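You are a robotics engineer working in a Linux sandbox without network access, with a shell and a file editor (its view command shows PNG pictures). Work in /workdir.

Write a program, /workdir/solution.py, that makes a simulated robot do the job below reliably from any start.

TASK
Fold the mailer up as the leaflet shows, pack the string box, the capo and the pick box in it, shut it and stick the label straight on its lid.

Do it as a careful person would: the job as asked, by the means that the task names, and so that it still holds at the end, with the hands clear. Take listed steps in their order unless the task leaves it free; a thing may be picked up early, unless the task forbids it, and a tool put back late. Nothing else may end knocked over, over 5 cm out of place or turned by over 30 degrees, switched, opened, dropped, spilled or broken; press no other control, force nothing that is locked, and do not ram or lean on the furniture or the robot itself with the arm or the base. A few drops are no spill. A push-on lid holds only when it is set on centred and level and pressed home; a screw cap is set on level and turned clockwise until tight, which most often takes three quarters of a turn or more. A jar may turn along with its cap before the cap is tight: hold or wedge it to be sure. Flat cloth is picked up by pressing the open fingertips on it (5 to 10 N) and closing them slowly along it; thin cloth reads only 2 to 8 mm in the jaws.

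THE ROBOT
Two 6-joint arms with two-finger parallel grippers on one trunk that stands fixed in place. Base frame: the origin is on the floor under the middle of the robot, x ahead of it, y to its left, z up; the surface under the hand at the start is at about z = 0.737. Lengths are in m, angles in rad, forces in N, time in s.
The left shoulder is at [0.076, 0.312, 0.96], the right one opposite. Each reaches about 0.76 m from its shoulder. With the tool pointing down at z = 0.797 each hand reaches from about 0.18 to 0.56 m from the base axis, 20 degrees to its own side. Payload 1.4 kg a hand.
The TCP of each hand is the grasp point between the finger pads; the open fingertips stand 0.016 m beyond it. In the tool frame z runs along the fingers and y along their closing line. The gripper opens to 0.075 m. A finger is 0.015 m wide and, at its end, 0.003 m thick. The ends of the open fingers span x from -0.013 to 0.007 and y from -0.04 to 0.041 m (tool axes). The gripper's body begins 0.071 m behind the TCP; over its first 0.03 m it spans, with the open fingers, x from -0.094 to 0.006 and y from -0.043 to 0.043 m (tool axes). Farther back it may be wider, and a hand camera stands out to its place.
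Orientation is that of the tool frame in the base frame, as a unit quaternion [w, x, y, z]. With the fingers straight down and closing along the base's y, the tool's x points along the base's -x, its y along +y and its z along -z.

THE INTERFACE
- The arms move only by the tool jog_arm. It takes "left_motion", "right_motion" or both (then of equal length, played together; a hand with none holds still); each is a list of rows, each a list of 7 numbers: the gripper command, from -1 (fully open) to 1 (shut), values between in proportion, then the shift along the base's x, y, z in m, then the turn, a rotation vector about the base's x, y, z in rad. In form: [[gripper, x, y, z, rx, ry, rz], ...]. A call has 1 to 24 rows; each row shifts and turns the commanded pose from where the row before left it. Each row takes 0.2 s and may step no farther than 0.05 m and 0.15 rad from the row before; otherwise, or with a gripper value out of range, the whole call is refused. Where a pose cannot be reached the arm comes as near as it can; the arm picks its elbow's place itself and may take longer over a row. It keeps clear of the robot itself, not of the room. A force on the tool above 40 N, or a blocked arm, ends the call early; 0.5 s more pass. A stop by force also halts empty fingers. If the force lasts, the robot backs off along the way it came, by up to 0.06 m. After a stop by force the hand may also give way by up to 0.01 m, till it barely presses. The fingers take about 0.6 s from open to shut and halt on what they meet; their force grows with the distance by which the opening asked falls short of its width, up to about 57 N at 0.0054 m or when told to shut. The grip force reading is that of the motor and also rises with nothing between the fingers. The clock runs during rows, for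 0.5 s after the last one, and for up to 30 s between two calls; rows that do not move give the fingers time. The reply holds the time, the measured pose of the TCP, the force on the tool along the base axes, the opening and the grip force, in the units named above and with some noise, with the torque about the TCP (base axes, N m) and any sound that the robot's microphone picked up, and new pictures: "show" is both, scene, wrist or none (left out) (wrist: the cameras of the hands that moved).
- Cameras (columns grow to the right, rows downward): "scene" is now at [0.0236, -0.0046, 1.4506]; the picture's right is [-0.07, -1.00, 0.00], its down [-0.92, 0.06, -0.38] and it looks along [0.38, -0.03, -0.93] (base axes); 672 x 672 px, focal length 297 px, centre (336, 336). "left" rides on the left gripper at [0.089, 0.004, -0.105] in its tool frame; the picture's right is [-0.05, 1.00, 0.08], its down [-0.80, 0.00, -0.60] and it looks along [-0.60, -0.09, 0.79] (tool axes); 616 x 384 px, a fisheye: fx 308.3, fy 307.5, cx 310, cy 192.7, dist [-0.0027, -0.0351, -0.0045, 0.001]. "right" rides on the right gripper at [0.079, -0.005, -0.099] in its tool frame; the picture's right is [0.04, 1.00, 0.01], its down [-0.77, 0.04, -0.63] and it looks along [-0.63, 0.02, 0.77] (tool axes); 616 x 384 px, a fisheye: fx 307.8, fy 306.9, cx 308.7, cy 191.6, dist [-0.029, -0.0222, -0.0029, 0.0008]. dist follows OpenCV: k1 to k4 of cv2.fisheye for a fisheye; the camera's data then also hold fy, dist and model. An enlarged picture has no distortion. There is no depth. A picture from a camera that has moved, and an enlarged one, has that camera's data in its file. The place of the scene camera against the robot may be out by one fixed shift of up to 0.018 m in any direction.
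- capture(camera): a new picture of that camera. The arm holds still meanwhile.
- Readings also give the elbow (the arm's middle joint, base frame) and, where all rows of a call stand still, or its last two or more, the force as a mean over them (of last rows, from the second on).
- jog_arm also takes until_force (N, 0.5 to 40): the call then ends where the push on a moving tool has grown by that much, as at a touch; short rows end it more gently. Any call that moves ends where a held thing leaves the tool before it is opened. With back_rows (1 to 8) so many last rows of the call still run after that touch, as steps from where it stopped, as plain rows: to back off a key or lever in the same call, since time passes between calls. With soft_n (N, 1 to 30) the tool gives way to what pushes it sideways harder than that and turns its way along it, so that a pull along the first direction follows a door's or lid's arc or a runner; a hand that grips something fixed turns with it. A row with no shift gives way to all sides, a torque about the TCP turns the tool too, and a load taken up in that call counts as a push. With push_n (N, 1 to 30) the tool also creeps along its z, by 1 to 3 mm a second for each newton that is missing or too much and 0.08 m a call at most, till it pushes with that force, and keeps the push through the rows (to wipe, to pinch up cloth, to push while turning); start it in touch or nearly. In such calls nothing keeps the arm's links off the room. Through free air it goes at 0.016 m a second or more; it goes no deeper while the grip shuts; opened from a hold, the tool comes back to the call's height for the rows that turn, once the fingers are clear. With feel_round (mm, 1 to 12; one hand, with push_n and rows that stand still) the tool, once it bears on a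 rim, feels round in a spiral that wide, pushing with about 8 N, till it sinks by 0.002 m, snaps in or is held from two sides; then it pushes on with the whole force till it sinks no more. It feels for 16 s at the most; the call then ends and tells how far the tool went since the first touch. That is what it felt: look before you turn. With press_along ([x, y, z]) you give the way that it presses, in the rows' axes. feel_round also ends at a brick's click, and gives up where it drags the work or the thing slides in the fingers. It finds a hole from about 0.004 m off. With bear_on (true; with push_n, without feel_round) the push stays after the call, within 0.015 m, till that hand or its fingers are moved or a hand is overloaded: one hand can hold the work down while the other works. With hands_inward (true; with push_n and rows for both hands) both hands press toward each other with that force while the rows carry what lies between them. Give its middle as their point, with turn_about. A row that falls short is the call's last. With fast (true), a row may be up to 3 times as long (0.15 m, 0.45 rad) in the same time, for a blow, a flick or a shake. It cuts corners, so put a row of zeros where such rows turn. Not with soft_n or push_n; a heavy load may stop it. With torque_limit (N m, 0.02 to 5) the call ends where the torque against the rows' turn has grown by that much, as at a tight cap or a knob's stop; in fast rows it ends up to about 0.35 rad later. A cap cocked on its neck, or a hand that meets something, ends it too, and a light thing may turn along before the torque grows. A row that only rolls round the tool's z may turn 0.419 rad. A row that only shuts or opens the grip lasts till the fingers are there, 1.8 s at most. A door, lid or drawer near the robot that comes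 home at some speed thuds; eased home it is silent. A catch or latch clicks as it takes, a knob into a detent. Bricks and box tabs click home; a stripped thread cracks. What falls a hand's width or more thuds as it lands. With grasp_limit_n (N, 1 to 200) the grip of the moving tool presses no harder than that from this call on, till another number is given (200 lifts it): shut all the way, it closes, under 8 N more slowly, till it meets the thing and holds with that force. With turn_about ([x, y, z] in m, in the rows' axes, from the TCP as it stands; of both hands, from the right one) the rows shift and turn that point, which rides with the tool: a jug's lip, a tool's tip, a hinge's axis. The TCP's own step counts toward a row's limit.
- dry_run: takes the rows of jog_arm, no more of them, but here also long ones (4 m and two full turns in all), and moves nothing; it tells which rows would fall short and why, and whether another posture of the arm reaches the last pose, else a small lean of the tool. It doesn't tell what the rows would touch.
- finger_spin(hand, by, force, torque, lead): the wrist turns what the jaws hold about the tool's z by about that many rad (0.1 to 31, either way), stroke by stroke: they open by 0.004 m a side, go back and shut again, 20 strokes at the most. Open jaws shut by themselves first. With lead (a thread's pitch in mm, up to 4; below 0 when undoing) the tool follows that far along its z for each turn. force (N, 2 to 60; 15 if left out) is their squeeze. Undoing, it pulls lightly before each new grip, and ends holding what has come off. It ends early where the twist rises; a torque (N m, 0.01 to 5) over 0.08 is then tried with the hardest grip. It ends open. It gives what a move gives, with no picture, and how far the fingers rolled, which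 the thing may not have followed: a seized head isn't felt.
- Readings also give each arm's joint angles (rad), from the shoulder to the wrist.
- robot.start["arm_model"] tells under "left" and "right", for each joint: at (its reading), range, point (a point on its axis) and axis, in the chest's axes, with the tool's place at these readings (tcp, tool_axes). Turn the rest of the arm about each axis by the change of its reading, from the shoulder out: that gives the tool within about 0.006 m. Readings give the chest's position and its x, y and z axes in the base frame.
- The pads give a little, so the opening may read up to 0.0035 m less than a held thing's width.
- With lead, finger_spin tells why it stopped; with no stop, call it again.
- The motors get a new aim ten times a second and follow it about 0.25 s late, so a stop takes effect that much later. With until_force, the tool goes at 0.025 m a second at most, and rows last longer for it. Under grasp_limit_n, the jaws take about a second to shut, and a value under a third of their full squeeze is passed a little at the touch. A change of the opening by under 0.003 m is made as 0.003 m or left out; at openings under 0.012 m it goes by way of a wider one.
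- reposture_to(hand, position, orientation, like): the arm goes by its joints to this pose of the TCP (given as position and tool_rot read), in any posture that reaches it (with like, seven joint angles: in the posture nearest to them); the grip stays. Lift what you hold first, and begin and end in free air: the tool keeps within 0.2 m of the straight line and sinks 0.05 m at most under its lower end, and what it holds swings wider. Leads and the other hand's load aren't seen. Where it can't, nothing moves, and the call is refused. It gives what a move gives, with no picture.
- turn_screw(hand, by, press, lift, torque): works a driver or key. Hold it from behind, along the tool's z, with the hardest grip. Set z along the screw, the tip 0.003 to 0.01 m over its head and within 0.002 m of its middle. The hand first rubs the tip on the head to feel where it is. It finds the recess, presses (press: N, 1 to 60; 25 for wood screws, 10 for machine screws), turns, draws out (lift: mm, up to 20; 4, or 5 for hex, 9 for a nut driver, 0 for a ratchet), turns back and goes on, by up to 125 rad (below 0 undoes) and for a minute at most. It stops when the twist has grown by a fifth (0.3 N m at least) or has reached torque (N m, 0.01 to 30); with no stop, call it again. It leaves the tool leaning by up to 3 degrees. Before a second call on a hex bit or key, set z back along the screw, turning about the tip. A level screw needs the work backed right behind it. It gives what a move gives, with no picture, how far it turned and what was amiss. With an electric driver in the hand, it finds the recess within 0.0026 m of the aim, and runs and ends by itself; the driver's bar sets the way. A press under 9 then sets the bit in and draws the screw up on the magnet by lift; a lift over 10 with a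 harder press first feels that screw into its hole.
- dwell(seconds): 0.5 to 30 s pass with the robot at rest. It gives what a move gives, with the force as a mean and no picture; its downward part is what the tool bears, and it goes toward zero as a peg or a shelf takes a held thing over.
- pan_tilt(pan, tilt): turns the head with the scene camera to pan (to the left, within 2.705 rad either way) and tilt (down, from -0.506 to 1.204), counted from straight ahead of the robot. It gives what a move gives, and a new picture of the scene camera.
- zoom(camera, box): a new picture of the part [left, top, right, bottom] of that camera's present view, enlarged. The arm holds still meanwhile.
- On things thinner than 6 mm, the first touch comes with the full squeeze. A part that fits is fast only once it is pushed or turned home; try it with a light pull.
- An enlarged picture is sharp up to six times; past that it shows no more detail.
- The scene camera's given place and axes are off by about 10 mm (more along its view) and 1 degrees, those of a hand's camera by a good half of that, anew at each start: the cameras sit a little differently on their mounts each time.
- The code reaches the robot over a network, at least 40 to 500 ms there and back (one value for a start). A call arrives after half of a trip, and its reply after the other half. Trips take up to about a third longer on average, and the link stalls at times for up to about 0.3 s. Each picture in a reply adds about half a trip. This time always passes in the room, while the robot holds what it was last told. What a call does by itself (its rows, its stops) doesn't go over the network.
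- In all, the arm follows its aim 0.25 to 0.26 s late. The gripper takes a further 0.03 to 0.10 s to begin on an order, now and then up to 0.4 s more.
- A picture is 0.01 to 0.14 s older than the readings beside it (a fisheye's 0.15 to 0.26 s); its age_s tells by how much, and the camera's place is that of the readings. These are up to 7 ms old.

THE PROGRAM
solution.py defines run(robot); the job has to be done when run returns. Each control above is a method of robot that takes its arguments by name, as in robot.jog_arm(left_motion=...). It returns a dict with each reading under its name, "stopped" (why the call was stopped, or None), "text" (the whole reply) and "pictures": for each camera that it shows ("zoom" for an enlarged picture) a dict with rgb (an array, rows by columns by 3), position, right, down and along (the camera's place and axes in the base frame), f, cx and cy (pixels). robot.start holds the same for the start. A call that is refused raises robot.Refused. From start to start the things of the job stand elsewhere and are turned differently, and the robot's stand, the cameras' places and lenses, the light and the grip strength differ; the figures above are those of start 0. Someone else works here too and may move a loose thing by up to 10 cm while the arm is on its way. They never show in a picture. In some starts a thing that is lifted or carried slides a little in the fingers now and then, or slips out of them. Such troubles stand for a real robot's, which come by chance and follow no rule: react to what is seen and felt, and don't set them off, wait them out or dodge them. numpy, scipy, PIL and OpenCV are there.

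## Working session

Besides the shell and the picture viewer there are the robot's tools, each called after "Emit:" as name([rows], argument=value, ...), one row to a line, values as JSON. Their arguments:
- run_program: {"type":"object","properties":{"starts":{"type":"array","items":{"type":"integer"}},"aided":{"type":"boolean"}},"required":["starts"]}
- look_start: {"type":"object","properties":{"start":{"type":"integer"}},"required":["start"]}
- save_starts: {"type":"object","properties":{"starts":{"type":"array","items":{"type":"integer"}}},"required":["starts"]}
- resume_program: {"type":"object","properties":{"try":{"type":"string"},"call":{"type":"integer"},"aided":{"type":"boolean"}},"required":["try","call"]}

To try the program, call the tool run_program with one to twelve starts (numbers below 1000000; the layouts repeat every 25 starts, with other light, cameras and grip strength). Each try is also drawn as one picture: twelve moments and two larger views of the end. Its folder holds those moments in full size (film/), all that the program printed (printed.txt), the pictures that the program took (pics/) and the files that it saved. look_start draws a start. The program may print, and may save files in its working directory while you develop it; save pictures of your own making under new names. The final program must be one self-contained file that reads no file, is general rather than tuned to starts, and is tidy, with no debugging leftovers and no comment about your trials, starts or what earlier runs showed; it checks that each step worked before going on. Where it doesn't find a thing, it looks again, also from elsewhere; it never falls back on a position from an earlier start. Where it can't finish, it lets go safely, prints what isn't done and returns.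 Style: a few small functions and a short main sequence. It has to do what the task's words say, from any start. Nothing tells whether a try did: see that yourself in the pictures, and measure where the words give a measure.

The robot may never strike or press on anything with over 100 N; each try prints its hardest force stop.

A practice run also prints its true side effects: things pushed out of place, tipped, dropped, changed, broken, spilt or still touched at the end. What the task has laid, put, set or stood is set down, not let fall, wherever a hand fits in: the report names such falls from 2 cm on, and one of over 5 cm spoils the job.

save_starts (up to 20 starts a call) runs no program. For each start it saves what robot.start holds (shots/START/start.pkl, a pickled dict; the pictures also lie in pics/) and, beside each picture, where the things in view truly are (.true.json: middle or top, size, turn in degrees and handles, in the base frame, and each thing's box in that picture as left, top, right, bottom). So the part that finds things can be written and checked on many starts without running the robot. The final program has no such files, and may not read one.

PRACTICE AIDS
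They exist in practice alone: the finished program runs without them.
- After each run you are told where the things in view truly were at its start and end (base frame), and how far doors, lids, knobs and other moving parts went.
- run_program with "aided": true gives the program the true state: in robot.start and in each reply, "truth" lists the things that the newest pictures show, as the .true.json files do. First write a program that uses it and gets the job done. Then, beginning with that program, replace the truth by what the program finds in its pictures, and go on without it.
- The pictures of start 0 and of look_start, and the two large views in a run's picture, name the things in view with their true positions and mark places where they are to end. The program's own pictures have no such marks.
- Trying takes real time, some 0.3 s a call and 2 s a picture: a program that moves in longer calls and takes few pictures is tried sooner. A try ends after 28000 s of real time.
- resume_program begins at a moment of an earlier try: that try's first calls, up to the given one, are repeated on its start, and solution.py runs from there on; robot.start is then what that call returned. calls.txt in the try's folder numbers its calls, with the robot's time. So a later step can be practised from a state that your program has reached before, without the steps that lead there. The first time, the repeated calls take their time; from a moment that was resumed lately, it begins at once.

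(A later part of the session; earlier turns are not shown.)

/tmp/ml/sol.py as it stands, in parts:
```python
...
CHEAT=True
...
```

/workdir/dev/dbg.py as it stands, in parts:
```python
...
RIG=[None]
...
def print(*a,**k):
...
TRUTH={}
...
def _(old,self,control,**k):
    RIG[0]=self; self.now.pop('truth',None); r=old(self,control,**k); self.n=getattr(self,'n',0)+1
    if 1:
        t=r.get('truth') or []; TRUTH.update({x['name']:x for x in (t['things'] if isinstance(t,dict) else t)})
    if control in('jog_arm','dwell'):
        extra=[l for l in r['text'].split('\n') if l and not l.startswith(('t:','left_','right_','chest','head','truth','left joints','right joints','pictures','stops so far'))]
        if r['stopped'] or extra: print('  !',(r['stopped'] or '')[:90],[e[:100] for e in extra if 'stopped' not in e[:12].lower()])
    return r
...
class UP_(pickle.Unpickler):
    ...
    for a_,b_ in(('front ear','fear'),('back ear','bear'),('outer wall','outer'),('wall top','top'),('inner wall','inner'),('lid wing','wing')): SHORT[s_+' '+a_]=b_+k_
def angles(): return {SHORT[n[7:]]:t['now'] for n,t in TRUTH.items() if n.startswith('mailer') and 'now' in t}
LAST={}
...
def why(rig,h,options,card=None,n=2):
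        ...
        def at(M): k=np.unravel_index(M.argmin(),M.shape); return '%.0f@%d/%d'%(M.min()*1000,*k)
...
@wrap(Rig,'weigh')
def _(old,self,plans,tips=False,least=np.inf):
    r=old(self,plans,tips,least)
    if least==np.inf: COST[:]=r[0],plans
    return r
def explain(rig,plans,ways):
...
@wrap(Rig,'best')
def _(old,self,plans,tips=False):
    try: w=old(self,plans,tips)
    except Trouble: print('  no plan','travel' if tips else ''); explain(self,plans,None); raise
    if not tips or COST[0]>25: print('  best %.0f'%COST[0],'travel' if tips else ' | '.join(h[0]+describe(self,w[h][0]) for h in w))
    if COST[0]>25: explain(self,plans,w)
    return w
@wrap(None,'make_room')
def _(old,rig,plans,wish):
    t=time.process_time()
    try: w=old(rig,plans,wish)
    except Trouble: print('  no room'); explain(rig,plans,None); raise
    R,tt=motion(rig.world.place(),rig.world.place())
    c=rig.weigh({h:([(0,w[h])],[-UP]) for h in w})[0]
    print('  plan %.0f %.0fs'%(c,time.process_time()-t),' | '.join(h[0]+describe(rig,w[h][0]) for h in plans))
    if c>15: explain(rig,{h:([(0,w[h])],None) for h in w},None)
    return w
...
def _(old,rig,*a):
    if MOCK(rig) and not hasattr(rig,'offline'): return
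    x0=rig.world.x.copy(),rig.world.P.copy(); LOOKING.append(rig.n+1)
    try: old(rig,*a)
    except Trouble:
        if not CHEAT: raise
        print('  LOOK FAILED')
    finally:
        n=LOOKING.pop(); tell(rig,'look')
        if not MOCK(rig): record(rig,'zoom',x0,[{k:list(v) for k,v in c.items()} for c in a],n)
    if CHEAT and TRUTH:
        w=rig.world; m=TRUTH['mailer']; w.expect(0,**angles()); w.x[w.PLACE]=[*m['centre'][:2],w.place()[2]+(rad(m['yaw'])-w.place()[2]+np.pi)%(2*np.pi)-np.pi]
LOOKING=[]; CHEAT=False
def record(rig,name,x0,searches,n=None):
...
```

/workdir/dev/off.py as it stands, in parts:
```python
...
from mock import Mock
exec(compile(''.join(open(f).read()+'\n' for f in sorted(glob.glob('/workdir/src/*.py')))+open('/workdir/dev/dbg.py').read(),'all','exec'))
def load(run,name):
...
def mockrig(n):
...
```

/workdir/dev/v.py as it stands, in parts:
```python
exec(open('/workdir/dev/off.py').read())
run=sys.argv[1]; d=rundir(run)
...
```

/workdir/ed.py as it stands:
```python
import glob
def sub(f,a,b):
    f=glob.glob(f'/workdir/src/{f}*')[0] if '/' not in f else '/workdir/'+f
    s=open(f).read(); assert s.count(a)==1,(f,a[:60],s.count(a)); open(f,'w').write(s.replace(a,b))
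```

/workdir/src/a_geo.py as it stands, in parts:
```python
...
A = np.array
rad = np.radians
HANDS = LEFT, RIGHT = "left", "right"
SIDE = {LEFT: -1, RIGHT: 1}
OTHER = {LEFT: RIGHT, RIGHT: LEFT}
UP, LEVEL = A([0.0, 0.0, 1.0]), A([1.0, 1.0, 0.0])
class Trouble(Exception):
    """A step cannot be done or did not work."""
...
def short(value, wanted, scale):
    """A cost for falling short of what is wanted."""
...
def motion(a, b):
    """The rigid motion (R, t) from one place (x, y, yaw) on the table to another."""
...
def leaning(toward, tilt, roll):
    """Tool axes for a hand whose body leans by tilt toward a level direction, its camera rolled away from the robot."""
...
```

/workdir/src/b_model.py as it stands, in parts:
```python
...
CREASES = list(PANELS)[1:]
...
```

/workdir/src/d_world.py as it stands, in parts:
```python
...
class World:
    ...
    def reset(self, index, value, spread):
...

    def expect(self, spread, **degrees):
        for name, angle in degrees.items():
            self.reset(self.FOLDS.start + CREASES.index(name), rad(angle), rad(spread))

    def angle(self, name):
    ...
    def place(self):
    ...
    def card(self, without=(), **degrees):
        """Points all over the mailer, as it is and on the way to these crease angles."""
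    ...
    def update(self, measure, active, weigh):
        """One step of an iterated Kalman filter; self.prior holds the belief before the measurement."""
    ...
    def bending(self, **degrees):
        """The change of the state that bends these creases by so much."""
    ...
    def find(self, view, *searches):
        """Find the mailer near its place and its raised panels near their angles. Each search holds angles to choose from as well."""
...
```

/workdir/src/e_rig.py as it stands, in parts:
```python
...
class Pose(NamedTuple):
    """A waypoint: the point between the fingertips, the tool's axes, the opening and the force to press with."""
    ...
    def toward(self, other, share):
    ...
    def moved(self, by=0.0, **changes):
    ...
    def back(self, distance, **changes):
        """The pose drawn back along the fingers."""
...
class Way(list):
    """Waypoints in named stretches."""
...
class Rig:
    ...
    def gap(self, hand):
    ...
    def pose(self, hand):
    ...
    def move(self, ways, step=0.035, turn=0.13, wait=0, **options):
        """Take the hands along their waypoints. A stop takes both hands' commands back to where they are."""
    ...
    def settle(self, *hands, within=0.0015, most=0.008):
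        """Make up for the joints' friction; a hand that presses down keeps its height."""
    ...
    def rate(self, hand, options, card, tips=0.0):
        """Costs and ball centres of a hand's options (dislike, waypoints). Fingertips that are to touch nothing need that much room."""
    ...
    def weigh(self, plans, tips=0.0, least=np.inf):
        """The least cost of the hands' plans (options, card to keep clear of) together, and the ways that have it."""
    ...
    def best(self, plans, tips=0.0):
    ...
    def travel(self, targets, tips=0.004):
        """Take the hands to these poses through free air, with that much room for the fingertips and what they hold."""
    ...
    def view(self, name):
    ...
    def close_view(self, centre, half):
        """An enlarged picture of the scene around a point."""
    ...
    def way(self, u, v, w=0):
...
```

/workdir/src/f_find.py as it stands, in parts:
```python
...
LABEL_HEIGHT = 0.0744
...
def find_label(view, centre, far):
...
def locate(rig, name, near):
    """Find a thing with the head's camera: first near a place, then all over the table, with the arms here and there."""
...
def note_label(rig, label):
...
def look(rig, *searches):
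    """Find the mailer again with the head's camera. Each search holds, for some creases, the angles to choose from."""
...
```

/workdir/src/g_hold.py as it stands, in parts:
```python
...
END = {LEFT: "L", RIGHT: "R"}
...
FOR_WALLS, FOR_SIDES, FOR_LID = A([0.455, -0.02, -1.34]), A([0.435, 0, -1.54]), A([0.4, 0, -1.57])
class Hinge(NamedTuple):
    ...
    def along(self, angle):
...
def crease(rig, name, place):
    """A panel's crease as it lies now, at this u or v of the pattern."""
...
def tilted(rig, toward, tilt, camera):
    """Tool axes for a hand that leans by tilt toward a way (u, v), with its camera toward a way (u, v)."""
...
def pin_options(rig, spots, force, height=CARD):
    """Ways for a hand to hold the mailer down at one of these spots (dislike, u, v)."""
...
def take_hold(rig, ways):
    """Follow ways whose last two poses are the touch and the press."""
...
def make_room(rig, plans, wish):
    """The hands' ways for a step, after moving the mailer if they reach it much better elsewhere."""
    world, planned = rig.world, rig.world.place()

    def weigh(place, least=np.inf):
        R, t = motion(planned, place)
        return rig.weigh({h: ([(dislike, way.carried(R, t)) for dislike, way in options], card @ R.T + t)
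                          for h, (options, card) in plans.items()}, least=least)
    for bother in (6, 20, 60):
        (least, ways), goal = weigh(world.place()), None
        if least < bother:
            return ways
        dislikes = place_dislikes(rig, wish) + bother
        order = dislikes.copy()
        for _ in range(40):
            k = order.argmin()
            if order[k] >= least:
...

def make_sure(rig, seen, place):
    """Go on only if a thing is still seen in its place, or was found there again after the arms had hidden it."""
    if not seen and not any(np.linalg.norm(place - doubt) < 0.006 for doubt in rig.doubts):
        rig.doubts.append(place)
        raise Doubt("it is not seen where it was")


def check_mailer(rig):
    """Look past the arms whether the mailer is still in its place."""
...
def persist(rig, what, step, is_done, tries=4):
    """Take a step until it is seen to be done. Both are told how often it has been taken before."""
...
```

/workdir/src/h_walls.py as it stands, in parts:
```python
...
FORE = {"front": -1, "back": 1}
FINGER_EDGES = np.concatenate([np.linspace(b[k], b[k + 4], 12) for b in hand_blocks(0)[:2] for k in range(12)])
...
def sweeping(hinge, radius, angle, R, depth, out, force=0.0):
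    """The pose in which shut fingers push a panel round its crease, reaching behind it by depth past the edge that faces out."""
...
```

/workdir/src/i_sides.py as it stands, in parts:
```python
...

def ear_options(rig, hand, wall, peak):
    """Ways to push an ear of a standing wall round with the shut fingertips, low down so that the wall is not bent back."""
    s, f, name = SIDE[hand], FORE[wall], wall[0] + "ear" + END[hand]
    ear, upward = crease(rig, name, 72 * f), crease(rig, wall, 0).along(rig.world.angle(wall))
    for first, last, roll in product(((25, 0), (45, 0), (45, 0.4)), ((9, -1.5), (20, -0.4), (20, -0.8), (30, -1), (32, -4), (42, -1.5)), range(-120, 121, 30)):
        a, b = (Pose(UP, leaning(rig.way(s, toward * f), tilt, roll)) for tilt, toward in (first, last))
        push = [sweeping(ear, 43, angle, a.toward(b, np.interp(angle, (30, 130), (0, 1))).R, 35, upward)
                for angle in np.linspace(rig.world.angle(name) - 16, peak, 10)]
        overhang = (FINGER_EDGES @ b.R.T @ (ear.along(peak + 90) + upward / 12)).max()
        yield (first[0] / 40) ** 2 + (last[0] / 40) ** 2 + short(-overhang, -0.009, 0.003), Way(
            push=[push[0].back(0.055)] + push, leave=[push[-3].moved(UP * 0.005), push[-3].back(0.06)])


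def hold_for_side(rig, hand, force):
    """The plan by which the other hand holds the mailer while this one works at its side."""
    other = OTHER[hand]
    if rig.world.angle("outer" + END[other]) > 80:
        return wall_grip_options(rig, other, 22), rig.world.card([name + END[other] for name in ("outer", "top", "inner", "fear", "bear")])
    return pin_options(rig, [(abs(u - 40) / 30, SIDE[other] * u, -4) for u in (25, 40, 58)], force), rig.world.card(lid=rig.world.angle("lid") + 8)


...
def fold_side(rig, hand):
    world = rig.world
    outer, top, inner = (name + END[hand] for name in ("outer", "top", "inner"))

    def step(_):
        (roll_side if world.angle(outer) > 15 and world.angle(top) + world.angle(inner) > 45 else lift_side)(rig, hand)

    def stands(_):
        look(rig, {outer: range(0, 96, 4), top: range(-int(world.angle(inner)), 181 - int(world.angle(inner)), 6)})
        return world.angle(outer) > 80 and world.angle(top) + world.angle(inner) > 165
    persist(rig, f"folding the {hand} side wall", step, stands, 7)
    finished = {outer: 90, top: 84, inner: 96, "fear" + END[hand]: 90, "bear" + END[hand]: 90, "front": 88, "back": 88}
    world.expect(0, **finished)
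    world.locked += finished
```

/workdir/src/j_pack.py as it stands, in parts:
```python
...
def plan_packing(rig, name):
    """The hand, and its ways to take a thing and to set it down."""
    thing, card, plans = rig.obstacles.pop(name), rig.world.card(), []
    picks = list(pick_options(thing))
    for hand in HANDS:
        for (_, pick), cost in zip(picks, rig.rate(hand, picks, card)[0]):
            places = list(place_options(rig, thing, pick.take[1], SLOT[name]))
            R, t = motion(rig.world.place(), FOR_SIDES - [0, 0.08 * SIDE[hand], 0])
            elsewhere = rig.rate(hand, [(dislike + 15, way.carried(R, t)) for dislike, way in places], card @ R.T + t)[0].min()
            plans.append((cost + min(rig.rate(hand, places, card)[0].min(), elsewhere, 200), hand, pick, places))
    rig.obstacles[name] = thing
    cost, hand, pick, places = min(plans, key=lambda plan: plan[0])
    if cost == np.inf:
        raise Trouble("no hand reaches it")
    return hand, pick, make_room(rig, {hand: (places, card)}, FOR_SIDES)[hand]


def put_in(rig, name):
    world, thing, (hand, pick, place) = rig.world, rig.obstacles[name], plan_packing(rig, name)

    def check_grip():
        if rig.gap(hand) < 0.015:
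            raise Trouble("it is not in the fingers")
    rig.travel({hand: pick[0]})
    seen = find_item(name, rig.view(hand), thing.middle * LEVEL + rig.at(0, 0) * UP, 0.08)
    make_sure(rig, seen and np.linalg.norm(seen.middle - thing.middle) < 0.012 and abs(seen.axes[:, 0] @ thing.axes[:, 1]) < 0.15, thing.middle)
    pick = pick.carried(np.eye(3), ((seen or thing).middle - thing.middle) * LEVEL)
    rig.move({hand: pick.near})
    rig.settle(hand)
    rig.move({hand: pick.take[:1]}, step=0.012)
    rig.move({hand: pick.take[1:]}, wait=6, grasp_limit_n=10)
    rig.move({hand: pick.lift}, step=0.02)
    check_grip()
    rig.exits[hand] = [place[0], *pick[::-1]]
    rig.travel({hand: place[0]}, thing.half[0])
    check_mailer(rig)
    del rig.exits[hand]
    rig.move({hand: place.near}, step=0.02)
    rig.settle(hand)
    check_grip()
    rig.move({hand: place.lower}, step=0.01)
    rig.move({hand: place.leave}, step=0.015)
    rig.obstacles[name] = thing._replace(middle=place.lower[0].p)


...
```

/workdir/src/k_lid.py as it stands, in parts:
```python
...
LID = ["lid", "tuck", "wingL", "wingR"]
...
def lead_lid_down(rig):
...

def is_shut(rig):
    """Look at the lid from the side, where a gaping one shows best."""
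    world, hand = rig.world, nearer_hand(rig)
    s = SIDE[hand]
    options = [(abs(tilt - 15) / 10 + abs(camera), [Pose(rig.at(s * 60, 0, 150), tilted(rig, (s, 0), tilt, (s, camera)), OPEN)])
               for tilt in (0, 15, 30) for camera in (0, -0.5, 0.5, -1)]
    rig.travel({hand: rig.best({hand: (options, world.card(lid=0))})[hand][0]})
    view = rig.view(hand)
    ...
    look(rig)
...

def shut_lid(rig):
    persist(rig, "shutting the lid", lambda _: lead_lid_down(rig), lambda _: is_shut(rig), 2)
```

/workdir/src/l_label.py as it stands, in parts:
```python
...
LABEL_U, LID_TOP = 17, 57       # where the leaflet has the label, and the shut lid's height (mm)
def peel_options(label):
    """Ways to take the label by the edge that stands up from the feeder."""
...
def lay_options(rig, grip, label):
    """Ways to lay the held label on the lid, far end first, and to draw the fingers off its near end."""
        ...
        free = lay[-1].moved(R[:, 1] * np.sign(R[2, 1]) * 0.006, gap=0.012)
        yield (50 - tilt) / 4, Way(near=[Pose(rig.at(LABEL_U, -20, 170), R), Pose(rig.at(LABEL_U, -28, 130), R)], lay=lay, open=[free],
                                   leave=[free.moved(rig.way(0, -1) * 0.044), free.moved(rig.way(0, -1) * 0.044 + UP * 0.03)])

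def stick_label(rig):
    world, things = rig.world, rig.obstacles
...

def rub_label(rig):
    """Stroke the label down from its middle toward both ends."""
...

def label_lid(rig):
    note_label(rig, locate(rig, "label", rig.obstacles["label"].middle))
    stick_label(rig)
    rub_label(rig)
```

```bash
cd /workdir && cat > /tmp/e3.py <<'E'
import sys; sys.path.insert(0,'/workdir')
from ed import sub
sub('j_','''    rig.exits[hand] = [place[0], *pick[::-1]]
    rig.travel({hand: place[0]}, thing.half[0])
    check_mailer(rig)
    del rig.exits[hand]
''','''    try:
        rig.travel({hand: place[0]}, thing.half[0])
        check_mailer(rig)
    except Trouble:
        rig.travel({hand: pick[-1]}, thing.half[0])
        rig.move({hand: pick[::-1]}, step=0.012)
        raise
''')
s=open('/workdir/src/k_lid.py').read(); i=s.index('def is_shut')
s=s[:i]+'''def shut_lid(rig):
    def is_shut(_):
        look(rig, {"lid": range(0, 95, 3), "tuck": range(40, 121, 10)})
        return rig.world.angle("lid") > 84
    persist(rig, "shutting the lid", lambda _: lead_lid_down(rig), is_shut, 2)
    rig.world.fix(back=90, lid=90, tuck=90, wingL=90, wingR=90)
'''
open('/workdir/src/k_lid.py','w').write(s)
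sub('i_','''    finished = {outer: 90, top: 84, inner: 96, "fear" + END[hand]: 90, "bear" + END[hand]: 90, "front": 88, "back": 88}
    world.expect(0, **finished)
    world.locked += finished
''','''    world.fix(front=88, back=88, **{outer: 90, top: 84, inner: 96, "fear" + END[hand]: 90, "bear" + END[hand]: 90})
''')
sub('d_','''    def expect(self, spread, **degrees):
        for name, angle in degrees.items():
            self.reset(self.FOLDS.start + CREASES.index(name), rad(angle), rad(spread))
''','''    def expect(self, **degrees):
        self.x = self.x + self.bending(**{name: angle - self.angle(name) for name, angle in degrees.items()})

    def fix(self, **degrees):
        self.expect(**degrees)
        self.locked += degrees
''')
import glob,re
for f in glob.glob('/workdir/src/*.py'):
    s=open(f).read(); open(f,'w').write(s.replace('.expect(0, ','.expect('))
s=open('/workdir/src/l_label.py').read(); i=s.index('def stick_label'); j=s.index('def rub_label'); k=s.index('def label_lid')
s=s[:i]+'''def peel_label(rig, way):
    label = rig.obstacles["label"]
    rig.travel({RIGHT: way[0]})
    seen = find_label(rig.view(RIGHT), label.middle * LEVEL + rig.at(0, 0) * UP, 0.1)
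    make_sure(rig, is_near(seen, label), label.middle)
    rig.move({RIGHT: way.near}, step=0.012)
    rig.settle(RIGHT)
    rig.move({RIGHT: way.take}, wait=4, grasp_limit_n=200)
    rig.move({RIGHT: way.peel}, step=0.006)
    if rig.gap(RIGHT) < 0.0001:
        raise Trouble("it is not in the fingers")


def stick_label(rig):
    world, things = rig.world, rig.obstacles
    label, feeder = things.pop("label"), things.pop("feeder")
    try:
        peel = rig.best({RIGHT: (list(peel_options(label)), world.card())})[RIGHT]
    finally:
        things.update(label=label, feeder=feeder)

    def plans():
        return {RIGHT: (list(lay_options(rig, peel.take[-1], label)), world.card(LID + ["front"])),
                LEFT: (pin_options(rig, [(0, LABEL_U, 25)], 6, LID_TOP), world.card())}
    make_room(rig, plans(), FOR_LID)
    peel_label(rig, peel)
    world.find(rig.close_view(rig.at(0, 0), 0.25))
    ways = rig.best(plans())
    rig.travel({RIGHT: ways[RIGHT][0]}, 0.07)
    rig.move({RIGHT: ways[RIGHT].near}, step=0.012)
    rig.settle(RIGHT)
    rig.move({RIGHT: ways[RIGHT].lay}, step=0.005)
    rig.travel({LEFT: ways[LEFT][0]})
    take_hold(rig, {LEFT: ways[LEFT]})
    rig.move({RIGHT: ways[RIGHT].open}, wait=3)
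    rig.move({RIGHT: ways[RIGHT].leave}, step=0.005)


'''+s[j:k]+'''def label_lid(rig):
    def is_on(_):
        look(rig)
        if find_label(rig.close_view(rig.at(0, 0), 0.16), rig.at(0, 0, LID_TOP) - UP * LABEL_HEIGHT, 0.13):
            return True
        note_label(rig, locate(rig, "label", rig.obstacles["label"].middle))
    is_on(0)
    persist(rig, "sticking the label on", lambda _: stick_label(rig), is_on)
    rub_label(rig)
'''
open('/workdir/src/l_label.py','w').write(s)
sub('l_','Pose(rig.at(LABEL_U, -28, 130), R)], lay=lay,','Pose(rig.at(LABEL_U, -28, 130), R), lay[0]], lay=lay[1:],')
sub('j_','''seen and np.linalg.norm(seen.middle - thing.middle) < 0.012 and abs(seen.axes[:, 0] @ thing.axes[:, 1]) < 0.15,''','is_near(seen, thing),')
sub('g_','''def make_sure(''','''def is_near(seen, thing):
    return seen and np.linalg.norm(seen.middle - thing.middle) < 0.012 and abs(seen.axes[:, 0] @ thing.axes[:, 1]) < 0.15


def make_sure(''')
# dbg
sub('dev/dbg.py','''TRUTH.update({x['name']:x for x in (t['things'] if isinstance(t,dict) else t)})''','''TRUTH.update({x['name']:dict(x,n=self.n) for x in (t['things'] if isinstance(t,dict) else t)})''')
sub('dev/dbg.py',''' and 'now' in t}''',''' and 'now' in t and t.get('n',0)>=RIG[0].n-1}''')
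sub('dev/dbg.py','''def _(old,self,plans,tips=False,least''','''def _(old,self,plans,tips=0.0,least''')
sub('dev/dbg.py','''def _(old,self,plans,tips=False):''','''def _(old,self,plans,tips=0.0):''')
sub('dev/dbg.py','''    t=time.process_time()
    try: w=old''','''    t=time.process_time(); p0=rig.world.place()
    try: w=old''')
sub('dev/dbg.py','''    R,tt=motion(rig.world.place(),rig.world.place())
    c=rig.weigh({h:([(0,w[h])],[-UP]) for h in w})[0]
''','''    R,tt=motion(p0,rig.world.place()); now={h:([(0,w[h])],plans[h][1]@R.T+tt) for h in w}
    c=rig.weigh(now)[0]
''')
sub('dev/dbg.py','''explain(rig,{h:([(0,w[h])],None) for h in w},None)''','explain(rig,now,None)')
sub('dev/dbg.py','''    except Trouble:
        if not CHEAT: raise
        print('  LOOK FAILED')
''','')
s=open('/workdir/dev/dbg.py').read(); i=s.index('    if CHEAT and TRUTH'); j=s.index('LOOKING=[]')
open('/workdir/dev/dbg.py','w').write(s[:i]+s[j:])
E
python3 /tmp/e3.py; S=13 ./mo all 2>&1 | cut -c1-210
```

```text
2   bearings (0.399 0.083 -89) err [0 0 0] 
2   table [235.   80.  749.6] leaflet [705.  285.  749.6]
2 - raising the front wall 0 t=4
2   MOVE to (0.439 0.013 -89) crowd [8.6 0.3 0.  0.  0. ]
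2   best 4 l[-134   -5   21] t0@-180 c@149 | r[116  -5  21] t0@-180 c@-151
13   MOVE to (0.450 -0.020 -90) crowd [0.  0.  0.1 0.2 0.3]
13   best 4 l[-129   -2   21] t0@-180 c@150 | r[121  -1  21] t0@-180 c@-91
24   plan 0 6s l[-134  -82   25] t6@-180 c@-90 | r[ 20 -48  21] t15@-1 c@-120
47 - raising the front wall 1 t=88
47   plan 0 1s l[ -19 -105   60] t40@-141 c@165 | r[40 10 21] t30@-0 c@-90
72 - raising the back wall 0 t=118
72   plan 0 1s l[-134   82   25] t10@-127 c@-89 | r[20 48 21] t15@-60 c@-121
95 - raising the back wall 1 t=159
95   MOVE to (0.450 0.020 -74) crowd [0.  0.5 0.7 0.  0. ]
95   best 4 l[-121    9   21] t0@-180 c@-30 | r[131  -9  21] t0@-180 c@-90
104   plan 0 7s l[-160  195   42] t54@-161 c@-78 | r[130  10  21] t30@-90 c@-153
118 - raising the back wall 2 t=203
118   plan 0 1s l[-106  203  130] t68@-166 c@-78 | r[186   0  21] t30@-106 c@-140
133 - folding the left front ear in 0 t=236
133   MOVE to (0.410 0.060 -94) crowd [0. 0. 0. 0. 0.]
133   best 32 l[-120   -7   21] t15@-136 c@-46 | r[132  14  21] t15@-136 c@-167
133    why l 0 cost 2.3 d2.3 slack 691@0/5 table 10@1/2 card 8@1/38 | [-148    8    3] t15@-136 c@-46
133    why r 0 cost 30.1 d2.3 slack 383@6/5 table 11@7/3 card -4@5/12 | [ 98 -35   3] t15@-136 c@-167
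142   MOVE to (0.410 0.080 -114) crowd [0. 0. 0. 0. 0.]
142   best 12 l[-53  -5  21] t30@-116 c@-82 | r[58  5 21] t30@-56 c@-90
152   plan 4 11s l[-158  -89   59] t25@-180 c@15 | r[58 -4 21] t43@-16 c@-16
167 - folding the left back ear in 0 t=300
167   MOVE to (0.430 0.010 -102) crowd [0. 0. 0. 0. 0.]
167   best 23 l[-132    1   21] t15@-96 c@-6 | r[118 -12  21] t15@-36 c@-126
176   MOVE to (0.430 -0.000 -90) crowd [0. 0. 0. 0. 0.]
176   best 5 l[-127    6   21] t15@-138 c@-48 | r[124  -7  21] t15@-78 c@12
185   plan 24 15s l[-173   95   48] t45@180 c@172 | r[40 -4 21] t43@-36 c@-103
185    why l 0 cost 23.2 d0.0 slack 469@0/5 table 11@1/26 card -4@3/23 | [-104   19   16] t33@-157 c@169
185    why r 0 cost 0.7 d0.0 slack 899@2/2 table 5@1/3 card 4@1/3 | [40 -4  0] t43@-36 c@-103
198 - folding the right front ear in 0 t=359
198   MOVE to (0.410 -0.070 -82) crowd [0. 0. 0. 0. 0.]
198   best 12 l[-64   4  21] t30@-60 c@-94 | r[116  -2  21] t30@-30 c@-120
208   MOVE to (0.410 -0.140 -74) crowd [0. 0. 0. 0. 0.]
208   best 7 l[-64   3  21] t15@-128 c@-159 | r[116  -3  21] t30@-38 c@-72
218   plan 6 10s r[ 143 -131   56] t25@-0 c@180 | l[-40  -4  21] t43@-150 c@-112
232 - folding the right back ear in 0 t=425
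232   MOVE to (0.430 -0.070 -85) crowd [0. 0. 0. 0. 0.]
232   best 12 l[-118  -11   21] t15@-136 c@-46 | r[63 -2 21] t30@-76 c@-42
241   MOVE to (0.450 -0.000 -95) crowd [0. 0. 0. 0. 0.]
241   best 7 l[-117   -9   21] t30@-155 c@-122 | r[64 -1 21] t15@-95 c@-5
250   MOVE to (0.450 0.040 -106) crowd [0. 0. 0. 0. 0.]
250   best 7 l[-120   -5   21] t15@-145 c@-55 | r[60  3 21] t15@-25 c@6
261   plan 46 20s r[165 109  47] t45@0 c@19 | l[-58  -4  21] t30@-106 c@-72
261    why r 0 cost 41.5 d0.0 slack 805@0/5 table 11@1/26 label 18@0/26 card -6@1/23 | [108  20  16] t34@-21 c@19
261    why l 0 cost 0.9 d0.0 slack 1103@1/2 table 8@1/2 card 4@1/19 | [-58  -4   0] t30@-106 c@-72
274 - folding the left side wall 0 t=508
274   plan 2 1s l[-195   -8   25] t6@180 c@-90 | r[40 -4 21] t30@-14 c@20
297 - folding the left side wall 1 t=558
297   plan 2 0s l[-131  -22   69] t28@-99 c@-87 | r[40 -4 21] t30@-44 c@-78
320 - folding the right side wall 0 t=593
320   MOVE to (0.430 -0.030 -101) crowd [0. 0. 0. 0. 0.]
320   best 0 l[-95 -45  76] t20@-90 c@-90
329   MOVE to (0.430 -0.100 -95) crowd [0. 0. 0. 0. 0.]
329   best 0 l[-95 -45  76] t20@-90 c@-90
338   MOVE to (0.430 -0.160 -90) crowd [0. 0. 0. 0. 0.]
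338   best 0 l[-95 -45  76] t20@-90 c@-90
347   plan 2 4s r[195  -8  25] t10@-53 c@-91 | l[-95 -50  73] t26@-90 c@-90
370 - folding the right side wall 1 t=692
370   plan 18 2s r[131 -32  69] t28@-81 c@-93 | l[-95 -50  73] t26@-90 c@-90
370    why r 0 cost 0.7 d0.0 slack 567@7/4 table 16@2/3 card 4@14/38 | [ 85 -16  47] t33@-60 c@-99
370    why l 0 cost 0.0 d0.0 slack 769@3/3 table 29@3/3 card 12@3/13 | [-95 -24  19] t26@-90 c@-90
393 - packing the string box 0 t=728
393   MOVE to (0.430 -0.090 -90) crowd [0. 0. 0. 0. 0.]
393   best 0 l[-95 -45  76] t20@-90 c@-90
402   MOVE to (0.430 -0.000 -90) crowd [0. 0. 0. 0. 0.]
402   best 0 l[-95 -45  76] t20@-90 c@-90
411 ERROR FAILED packing the string box: KeyError('right') [('pack', 1779), ('persist', 1377), ('<lambda>', 1779), ('put_in', 1743), ('plan_packing', 1739)]
411 END FAILED packing the string box: KeyError('right') t=762 real 90 cpu 91
mock calls 411 t 761.9000000000005
```

```bash
cd /workdir && cat > /tmp/dp.py <<'E'
exec(open('/workdir/dev/off.py').read())
print=builtins.print
rig=mockrig(13); w=rig.world
for k in list(rig.obstacles):
    if k!='robot': del rig.obstacles[k]
hand=LEFT; s=-1
G=[(t,a,r) for t in (0,8,16,24,32,40,48,56,64) for a in range(0,360 if t else 1,20) for r in range(-140,141,20)]
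for place in ((0.435,0,-90),(0.41,0.04,-100),(0.45,-0.02,-78)):
  w.x[w.PLACE]=[*place[:2],rad(place[2])]
  Rs=A([leaning(rig.way(np.cos(rad(a)),np.sin(rad(a))),t,r) for t,a,r in G])
  D=np.degrees(np.arccos(np.clip((np.einsum('aij,bij->ab',Rs,Rs)-1)/2,-1,1)))
  for wall in FORE:
    w.expect(front=83,back=83,lid=8,fearL=95*(wall=='back'),bearL=0)
    f,name=FORE[wall],wall[0]+'earL'; ear,up=crease(rig,name,72*f),crease(rig,wall,0).along(w.angle(wall)); card=w.card([name])
    angs=[-16,5,30,55,80,105,130,150,170]; C=[]
    for ang in angs:
        opts=[((t/60)**2+short(-(FINGER_EDGES@R.T@(ear.along(ang+90)+up/12)).max(),-.009,.003)*(ang>140),[sweeping(ear,43,ang,R,35,up)]) for R,(t,a,r) in zip(Rs,G)]
        C.append(rig.rate(hand,opts,card)[0])
    T=(D/25)**2; best=C[0]; back=[]
    for c in C[1:]:
        M=best[:,None]+T; back.append(M.argmin(0)); best=M.min(0)+c
    k=[best.argmin()]
    for b in back[::-1]: k.insert(0,b[k[0]])
    print(place,wall,'%.1f'%best.min(),' '.join(f'{a}:{G[i]}{c[i]:.1f}' for a,i,c in zip(angs,k,C)).replace(', ',','))
E
python3 /tmp/dp.py
```

```text
(0.435, 0, -90) front 2.8 -16:(8,340,20)0.0 5:(8,300,20)0.0 30:(8,280,20)0.0 55:(8,260,20)0.0 80:(16,240,20)0.1 105:(24,220,20)0.2 130:(24,220,20)0.2 150:(32,200,20)0.3 170:(48,180,20)0.7
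(0.435, 0, -90) back 2.9 -16:(16,260,60)0.2 5:(16,240,60)0.1 30:(16,240,80)0.1 55:(16,240,80)0.1 80:(16,240,80)0.1 105:(16,240,80)0.1 130:(24,260,80)0.2 150:(32,260,80)0.7 170:(32,260,80)0.5
(0.41, 0.04, -100) front 1.6 -16:(8,200,80)0.0 5:(8,200,80)0.0 30:(8,200,80)0.0 55:(8,200,80)0.0 80:(8,200,80)0.0 105:(8,200,80)0.0 130:(16,200,80)0.1 150:(24,180,80)0.2 170:(32,160,80)0.7
(0.41, 0.04, -100) back 2.1 -16:(24,240,60)0.2 5:(16,240,60)0.1 30:(16,240,80)0.1 55:(16,240,80)0.1 80:(16,240,80)0.1 105:(16,240,80)0.1 130:(24,240,80)0.2 150:(24,240,80)0.2 170:(32,240,80)0.3
(0.45, -0.02, -78) front 2.8 -16:(8,160,40)0.0 5:(8,180,40)0.0 30:(8,200,40)0.0 55:(8,220,40)0.0 80:(16,220,40)0.1 105:(24,220,40)0.2 130:(24,220,40)0.2 150:(24,200,40)0.3 170:(24,200,20)1.0
(0.45, -0.02, -78) back 4.7 -16:(16,240,60)0.1 5:(16,220,60)0.1 30:(24,220,60)0.2 55:(24,220,60)0.2 80:(24,240,60)0.2 105:(32,240,60)0.3 130:(32,260,60)0.6 150:(40,260,40)0.6 170:(48,260,20)0.6
```

```bash
cd /workdir && cat > /tmp/e4.py <<'E'
import sys; sys.path.insert(0,'/workdir')
from ed import sub
s=open('/workdir/src/i_sides.py').read(); i=s.index('def ear_options'); j=s.index('def hold_for_side')
s=s[:i]+'''# For the ears of each wall: how the hand may lean at first and at last (tilt, and way: 0 is outward and 90 toward the front).
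EAR_LEANS = {"front": (((10, 20), (25, 10)), ((22, -35), (32, -20), (45, -12))),
             "back": (((16, 60), (24, 40), (34, 45)), ((32, 80), (32, 60), (43, 75)))}


def ear_options(rig, hand, wall, peak):
    """Ways to push an ear of a standing wall round with the shut fingertips, low down so that the wall is not bent back."""
    s, name = SIDE[hand], wall[0] + "ear" + END[hand]
    ear, upward = crease(rig, name, 72 * FORE[wall]), crease(rig, wall, 0).along(rig.world.angle(wall))
    for *leans, roll in product(*EAR_LEANS[wall], rad(np.arange(0, 101, 20))):
        a, b = (Pose(UP, tilted(rig, (s * np.cos(rad(way)), -np.sin(rad(way))), tilt, (-s * np.sin(roll), -np.cos(roll)))) for tilt, way in leans)
        push = [sweeping(ear, 43, angle, a.toward(b, np.interp(angle, (50, 160), (0, 1))).R, 35, upward)
                for angle in np.linspace(rig.world.angle(name) - 16, peak, 10)]
        overhang = (FINGER_EDGES @ b.R.T @ (ear.along(peak + 90) + upward / 12)).max()
        aside = rig.way(s, 0) * 0.025 * (rig.world.angle(name) < 50)
        yield sum((tilt / 40) ** 2 for tilt, _ in leans) + short(-overhang, -0.009, 0.003), Way(
            push=[push[0].back(0.055).moved(aside), push[0].moved(aside / 2), *push], leave=[push[-3].moved(UP * 0.005), push[-3].back(0.06)])


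'''+s[j:]
open('/workdir/src/i_sides.py','w').write(s)
sub('j_','return hand, pick, make_room(rig, {hand: (places, card)}, FOR_SIDES)[hand]','return hand, pick, make_room(rig, {hand: (places, card)}, FOR_SIDES)[hand]')
E
python3 /tmp/e4.py; cat > /tmp/ea.py <<'E'
exec(open('/workdir/dev/off.py').read())
print=builtins.print
rig=mockrig(13); w=rig.world
for k in list(rig.obstacles):
    if k!='robot': del rig.obstacles[k]
for place in ((0.435,0,-90),(0.41,0.04,-100),(0.45,-0.02,-78),(0.45,.02,-74),(0.43,-.06,-85),(0.43,.07,-85),(0.4,0,-88)):
  w.x[w.PLACE]=[*place[:2],rad(place[2])]; w.expect(front=83,back=83,lid=8,fearL=0,bearL=0,fearR=0,bearR=0); out=[]
  for hand,wall in product(HANDS,FORE):
    name=wall[0]+'ear'+END[hand]; plans={hand:(list(ear_options(rig,hand,wall,170)),w.card([name])),OTHER[hand]:hold_for_side(rig,hand,16)}
    c,ways=rig.weigh(plans); out.append('%s %.1f (%s)'%(name,c,' '.join('%.1f'%rig.rate(h,*plans[h])[0].min() for h in plans)))
    if place[1]==0 and place[0]>.42: explain(rig,plans,ways)
    w.expect(**{name:95})
  print(place,*out)
E
python3 /tmp/ea.py
```

```text
   why l 0 cost 9.8 d1.7 slack 364@2/5 table 5@11/22 card 3@11/12 | [-103  -20   17] t31@179 c@-13
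   why r 0 cost 1.1 d0.7 slack 949@0/5 table 8@1/3 card 5@1/18 | [40 -4  0] t30@-90 c@-124
   why l 0 cost 16.0 d1.9 slack 769@13/2 table 12@2/2 card -3@11/22 | [-103   20   17] t36@-123 c@-59
   why r 0 cost 3.2 d2.1 slack 951@2/2 table 5@1/3 card 4@1/3 | [58 -4  0] t43@-30 c@-97
   why r 0 cost 9.7 d1.7 slack 366@2/5 table 5@11/23 card 3@11/13 | [103 -20  17] t31@1 c@-167
   why l 0 cost 1.1 d0.7 slack 949@0/5 table 8@1/2 card 5@1/19 | [-40  -4   0] t30@-90 c@-56
   why r 0 cost 14.8 d1.9 slack 768@13/2 table 12@2/3 card -3@11/23 | [103  20  17] t36@-57 c@-121
   why l 0 cost 4.1 d1.5 slack 932@1/2 table 7@1/2 card 2@1/18 | [-40  -4   0] t43@-150 c@-150
(0.435, 0, -90) fearL 10.9 (9.5 0.7) bearL 19.1 (16.0 0.7) fearR 10.8 (9.3 0.7) bearR 18.9 (14.8 0.7)
(0.41, 0.04, -100) fearL 4.2 (2.3 0.2) bearL 17.3 (16.0 0.2) fearR 1529.2 (1526.6 0.8) bearR 20.3 (14.8 0.8)
(0.45, -0.02, -78) fearL 442.5 (440.6 1.9) bearL 17.9 (15.9 1.9) fearR 9.5 (2.0 0.2) bearR 17.4 (14.8 0.2)
(0.45, 0.02, -74) fearL 399.5 (397.5 2.0) bearL 17.9 (15.9 2.0) fearR 9.4 (2.4 0.2) bearR 17.0 (14.8 0.2)
(0.43, -0.06, -85) fearL 351.2 (350.6 0.5) bearL 18.1 (15.9 0.5) fearR 8.0 (3.6 0.3) bearR 17.9 (14.8 0.3)
(0.43, 0.07, -85) fearL 10.8 (9.5 0.4) bearL 18.1 (16.0 0.4) fearR 10.4 (9.4 0.7) bearR 24.1 (14.8 0.7)
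(0.4, 0, -88) fearL 11.2 (9.8 0.4) bearL 18.4 (15.9 0.4) fearR 10.7 (9.3 0.2) bearR 18.6 (14.8 0.2)
```

```bash
cd /workdir && cat > /tmp/eb.py <<'E'
exec(open('/workdir/dev/off.py').read())
print=builtins.print
rig=mockrig(13); w=rig.world
for k in list(rig.obstacles):
    if k!='robot': del rig.obstacles[k]
w.x[w.PLACE]=[.435,0,rad(-90)]; w.expect(front=83,back=83,lid=8,fearL=0,bearL=0,fearR=0,bearR=0)
for wall,ks in (('front',(1,7,13,14,4)),('back',(3,4,5,10,22,28))):
    name=wall[0]+'earL'; o=list(ear_options(rig,LEFT,wall,170))
    for k in ks: why(rig,LEFT,o[k:k+1],w.card([name]))
    w.expect(**{name:95})
E
python3 /tmp/eb.py
```

```text
   why l 0 cost 1133.8 d0.4 slack 483@13/3 table 16@2/2 robot 12@2/26 card -22@11/38 | [-102  -20   17] t13@171 c@-71
   why l 0 cost 1238.9 d0.7 slack 623@13/3 table 16@2/2 robot 12@2/26 card -26@11/38 | [-101  -20   17] t17@176 c@-72
   why l 0 cost 578.3 d1.3 slack 754@11/4 table 16@11/4 robot 12@2/26 card -15@8/22 | [-101  -20   17] t21@179 c@-74
   why l 0 cost 31.3 d1.3 slack 752@11/4 table 9@11/23 card -3@12/22 | [-103  -20   17] t21@179 c@-55
   why l 0 cost 1438.6 d0.4 slack 259@11/5 table 16@2/4 card -31@10/38 | [-104  -20   17] t12@171 c@-10
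   why l 0 cost 50.9 d0.8 slack 506@11/5 table 17@2/2 card -8@11/22 | [-105   20   17] t21@-110 c@-28
   why l 0 cost 476.2 d0.8 slack 202@10/5 table 16@2/4 card -20@1/26 | [-104   20   17] t21@-110 c@-11
   why l 0 cost inf d0.8 slack -123@13/5 table 12@2/4 card -11@3/26 | [-104   20   17] t21@-110 c@7
   why l 0 cost 477.4 d0.8 slack 274@10/5 table 16@2/4 card -20@1/26 | [-104   20   17] t21@-120 c@-13
   why l 0 cost 500.3 d1.0 slack 204@11/5 table 11@2/4 card -22@1/26 | [-104   20   17] t25@-124 c@-14
   why l 0 cost 501.3 d1.0 slack 277@11/5 table 11@2/4 card -22@1/26 | [-104   20   17] t26@-132 c@-15
```

```bash
cd /workdir && cat > /tmp/e4.py <<'E'
import sys; sys.path.insert(0,'/workdir')
from ed import sub
s=open('/workdir/src/i_sides.py').read(); i=s.index('# For the ears of each'); j=s.index('def hold_for_side')
s=s[:i]+'''def ear_options(rig, hand, wall, peak):
    """Ways to push an ear of a standing wall round with the shut fingertips, low down so that the wall is not bent back.
    For each step the hand leans so that it clears the lid, and turns as little as may be from the step before."""
    s, name = SIDE[hand], wall[0] + "ear" + END[hand]
    ear, upward, card = crease(rig, name, 72 * FORE[wall]), crease(rig, wall, 0).along(rig.world.angle(wall)), rig.world.card([name])
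    leans = A([leaning(rig.way(s * np.cos(way), -np.sin(way)), tilt, -s * roll)
               for tilt, way, roll in product(range(8, 49, 8), rad(np.arange(-60, 121, 20)), range(-40, 121, 20))])
    turning = 5 * (3 - np.einsum("aij,bij->ab", leans, leans))
    dislikes, costs, chains = np.zeros(len(leans)), np.zeros(len(leans)), [[]] * len(leans)
    for k, angle in enumerate(np.linspace(rig.world.angle(name) - 16, peak, 10)):
        overhang = ((ear.along(angle + 90) + upward / 12) @ leans @ FINGER_EDGES.T).max(1)
        dislike = 2 * (1 + leans[:, 2, 2]) + short(-overhang, -0.009, 0.003) * (angle > 140)
        pushes = [[pose.back(0.06), pose.back(0.03)] * (k == 0) + [pose] for R in leans for pose in [sweeping(ear, 43, angle, R, 35, upward)]]
        before = (costs + turning).argmin(1)
        costs = (costs + turning).min(1) + np.minimum(rig.rate(hand, list(zip(dislike, pushes)), card)[0], 1000)
        dislikes, chains = dislikes[before] + dislike / 3, [chains[j] + push for j, push in zip(before, pushes)]
    for j in costs.argsort()[:25]:
        yield dislikes[j], Way(push=chains[j], leave=[pose.moved(UP * 0.005) for pose in chains[j][-2:-4:-1]] + [chains[j][-3].back(0.06)])


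'''+s[j:]
open('/workdir/src/i_sides.py','w').write(s)
E
python3 /tmp/e4.py; time python3 /tmp/ea.py
```

```text
   why l 0 cost 0.6 d0.5 slack 737@11/4 table 15@11/4 card 7@11/38 | [-103  -20   17] t16@-140 c@-50
   why r 0 cost 0.7 d0.7 slack 1213@0/4 table 9@1/2 card 8@1/3 | [40 -4  0] t30@-90 c@-90
   why l 0 cost 1.2 d1.0 slack 714@0/3 table 9@10/26 card 6@8/6 | [-111   21   17] t32@-100 c@-66
   why r 0 cost 3.2 d2.1 slack 951@2/2 table 5@1/3 card 4@1/3 | [58 -4  0] t43@-30 c@-97
   why r 0 cost 0.6 d0.5 slack 737@11/4 table 15@11/5 card 7@11/38 | [103 -20  17] t16@-40 c@-130
   why l 0 cost 0.7 d0.7 slack 1213@0/4 table 9@1/2 card 8@1/2 | [-40  -4   0] t30@-90 c@-90
   why r 0 cost 1.8 d1.0 slack 714@0/3 table 8@11/26 card 5@4/19 | [111  21  17] t32@-80 c@-114
   why l 0 cost 4.1 d1.5 slack 932@1/2 table 7@1/2 card 2@1/18 | [-40  -4   0] t43@-150 c@-150
(0.435, 0, -90) fearL 1.3 (0.6 0.7) bearL 4.4 (1.2 0.7) fearR 1.3 (0.6 0.7) bearR 5.9 (1.3 0.7)
(0.41, 0.04, -100) fearL 1.1 (0.4 0.2) bearL 2.9 (0.5 0.2) fearR 5.8 (1.7 0.8) bearR 6.8 (0.9 0.8)
(0.45, -0.02, -78) fearL 2.9 (0.9 1.9) bearL 3.3 (1.0 1.9) fearR 1.2 (0.4 0.2) bearR 9.6 (0.4 0.2)
(0.45, 0.02, -74) fearL 3.0 (1.0 2.0) bearL 3.4 (1.2 2.0) fearR 1.2 (0.4 0.2) bearR 10.1 (0.4 0.2)
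(0.43, -0.06, -85) fearL 3.5 (1.4 0.5) bearL 4.0 (1.5 0.5) fearR 1.3 (0.4 0.3) bearR 6.0 (0.5 0.3)
(0.43, 0.07, -85) fearL 1.6 (0.7 0.4) bearL 4.0 (0.6 0.4) fearR 2.3 (1.5 0.7) bearR 6.5 (1.0 0.7)
(0.4, 0, -88) fearL 3.6 (1.5 0.4) bearL 3.7 (1.2 0.4) fearR 4.0 (0.5 0.2) bearR 5.6 (1.3 0.2)
real	0m33.498s
user	0m33.310s
sys	0m0.331s
```

```bash
cd /workdir && sed -i 's/plans\[h\]\[1\]@R.T+tt) for h in w}/plans[h][1]@R.T+tt) for h in plans}/' dev/dbg.py && sed -i 's/for bother in (6, 20, 60)/for bother in (9, 25, 60)/' src/g_hold.py && S=13 ./mo all 2>&1 | cut -c1-190 | tail -n +18
```

```text
118   plan 0 1s l[-106  203  130] t68@-166 c@-78 | r[186   0  21] t30@-106 c@-140
133 - folding the left front ear in 0 t=236
133   plan 1 0s l[-139 -116   66] t8@160 c@-66 | r[40 -4 21] t30@-76 c@-76
146 - folding the left back ear in 0 t=261
146   plan 0 0s l[-142   81   69] t8@-140 c@-26 | r[58 -4 21] t30@-46 c@-109
159 - folding the right front ear in 0 t=287
159   plan 0 0s r[ 132 -119   67] t8@-20 c@-146 | l[-40  -4  21] t30@-136 c@-136
172 - folding the right back ear in 0 t=310
172   plan 1 1s r[150 103  52] t40@-40 c@-111 | l[-40  -4  21] t30@-106 c@-72
185 - folding the left side wall 0 t=335
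185   plan 4 0s l[-195   -8   25] t6@-180 c@-90 | r[58 -4 21] t30@-76 c@-110
208 - folding the left side wall 1 t=384
208   plan 7 2s l[-131  -27   69] t21@-103 c@-88 | r[58 -4 21] t30@-76 c@-110
230 - folding the right side wall 0 t=419
230   MOVE to (0.390 -0.050 -82) crowd [0.  0.  0.1 0.  0. ]
230   best 1 l[-95 -36  78] t12@-90 c@-90
239   MOVE to (0.430 -0.120 -86) crowd [0. 0. 0. 0. 0.]
239   best 1 l[-95 -36  78] t12@-90 c@-90
248   MOVE to (0.430 -0.160 -90) crowd [0. 0. 0. 0. 0.]
248   best 0 l[-95 -45  76] t20@-90 c@-90
257   plan 2 4s r[195  -8  25] t10@-53 c@-91 | l[-95 -50  73] t26@-90 c@-90
280 - folding the right side wall 1 t=519
280   plan 18 2s r[131 -32  69] t28@-81 c@-93 | l[-95 -50  73] t26@-90 c@-90
280    why r 0 cost 0.7 d0.0 slack 567@7/4 table 16@2/3 card 4@14/38 | [ 85 -16  47] t33@-60 c@-99
280    why l 0 cost 0.0 d0.0 slack 769@3/3 table 29@3/3 card 12@3/13 | [-95 -24  19] t26@-90 c@-90
303 - packing the string box 0 t=555
303   MOVE to (0.430 -0.090 -90) crowd [0. 0. 0. 0. 0.]
303   best 0 l[-95 -45  76] t20@-90 c@-90
312   MOVE to (0.430 -0.000 -90) crowd [0. 0. 0. 0. 0.]
312   best 0 l[-95 -45  76] t20@-90 c@-90
321   plan 0 2s l[52  4 92] t26@-104 c@-87
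335 - packing the pick box 0 t=613
335   plan 1 0s l[-54   4  92] t26@-75 c@-93
348 - packing the capo 0 t=634
348   plan 0 0s l[-2  4 90] t25@-89 c@-90
361 - folding the lid's right wing 0 t=657
361   MOVE to (0.410 -0.080 -90) crowd [0. 0. 0. 0. 0.]
361   best 0 l[-95 -45  76] t20@-90 c@-90
370   plan 0 1s r[148  68 176] t40@2 c@-2 | l[-118  109   19] t44@171 c@-94
384 - folding the lid's left wing 0 t=704
384   MOVE to (0.410 -0.010 -90) crowd [0. 0. 0. 0. 0.]
384   best 0 l[-95 -45  76] t20@-90 c@-90
393   MOVE to (0.410 0.080 -90) crowd [0. 0. 0. 0. 0.]
393   best 0 l[-95 -45  76] t20@-90 c@-90
402   plan 0 1s l[-148   68  176] t40@178 c@-178 | r[118 109  19] t44@9 c@-86
416 - folding the lid's tuck flap 0 t=768
416   plan 1 0s l[  0  70 251] t30@177 c@1 | r[118 109  19] t44@9 c@-86
430 - shutting the lid 0 t=797
430   plan 0 0s l[ 45  81 235] t25@-163 c@176 | r[118 109  19] t44@9 c@-86
465 - sticking the label on 0 t=839
465   best 0 r[371 103 101] t55@-74 c@16
465   MOVE to (0.430 -0.000 -82) crowd [0. 0. 0. 0. 0.]
465   best 8 l[-64  25  76] t0@-180 c@-90 | r[ 44 -27  76] t15@-30 c@-120
474   plan 1 2s r[ 17 -20 170] t50@-90 c@-0 | l[17 25 75] t43@150 c@-143
478 sticking the label on: it is not seen where it was
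483 - sticking the label on 0 t=874
483   best 0 r[300  41 101] t55@-82 c@8
483   plan 6 0s r[ 17 -20 170] t50@-90 c@-0 | l[17 25 75] t30@142 c@-4
491   best 7 r[ 17 -20 170] t50@-90 c@-0 | l[17 25 75] t30@142 c@-4
504 - sticking the label on 1 t=915
504   best 0 r[300  41 101] t55@-82 c@8
504   plan 6 0s r[ 17 -20 170] t50@-90 c@-0 | l[17 25 75] t30@142 c@-4
512   best 7 r[ 17 -20 170] t50@-90 c@-0 | l[17 25 75] t30@142 c@-4
525 - sticking the label on 2 t=956
525   best 0 r[300  41 101] t55@-82 c@8
525   plan 6 0s r[ 17 -20 170] t50@-90 c@-0 | l[17 25 75] t30@142 c@-4
533   best 7 r[ 17 -20 170] t50@-90 c@-0 | l[17 25 75] t30@142 c@-4
546 - sticking the label on 3 t=998
546   best 0 r[300  41 101] t55@-82 c@8
546   plan 6 0s r[ 17 -20 170] t50@-90 c@-0 | l[17 25 75] t30@142 c@-4
554   best 7 r[ 17 -20 170] t50@-90 c@-0 | l[17 25 75] t30@142 c@-4
567 ERROR FAILED sticking the label on: Trouble('sticking the label on does not work') [('label_lid', 1982), ('persist', 1387)]
567 END FAILED sticking the label on: Trouble('sticking the label on does not work') t=1039 real 52 cpu 53
mock calls 567 t 1038.9999999999998
```

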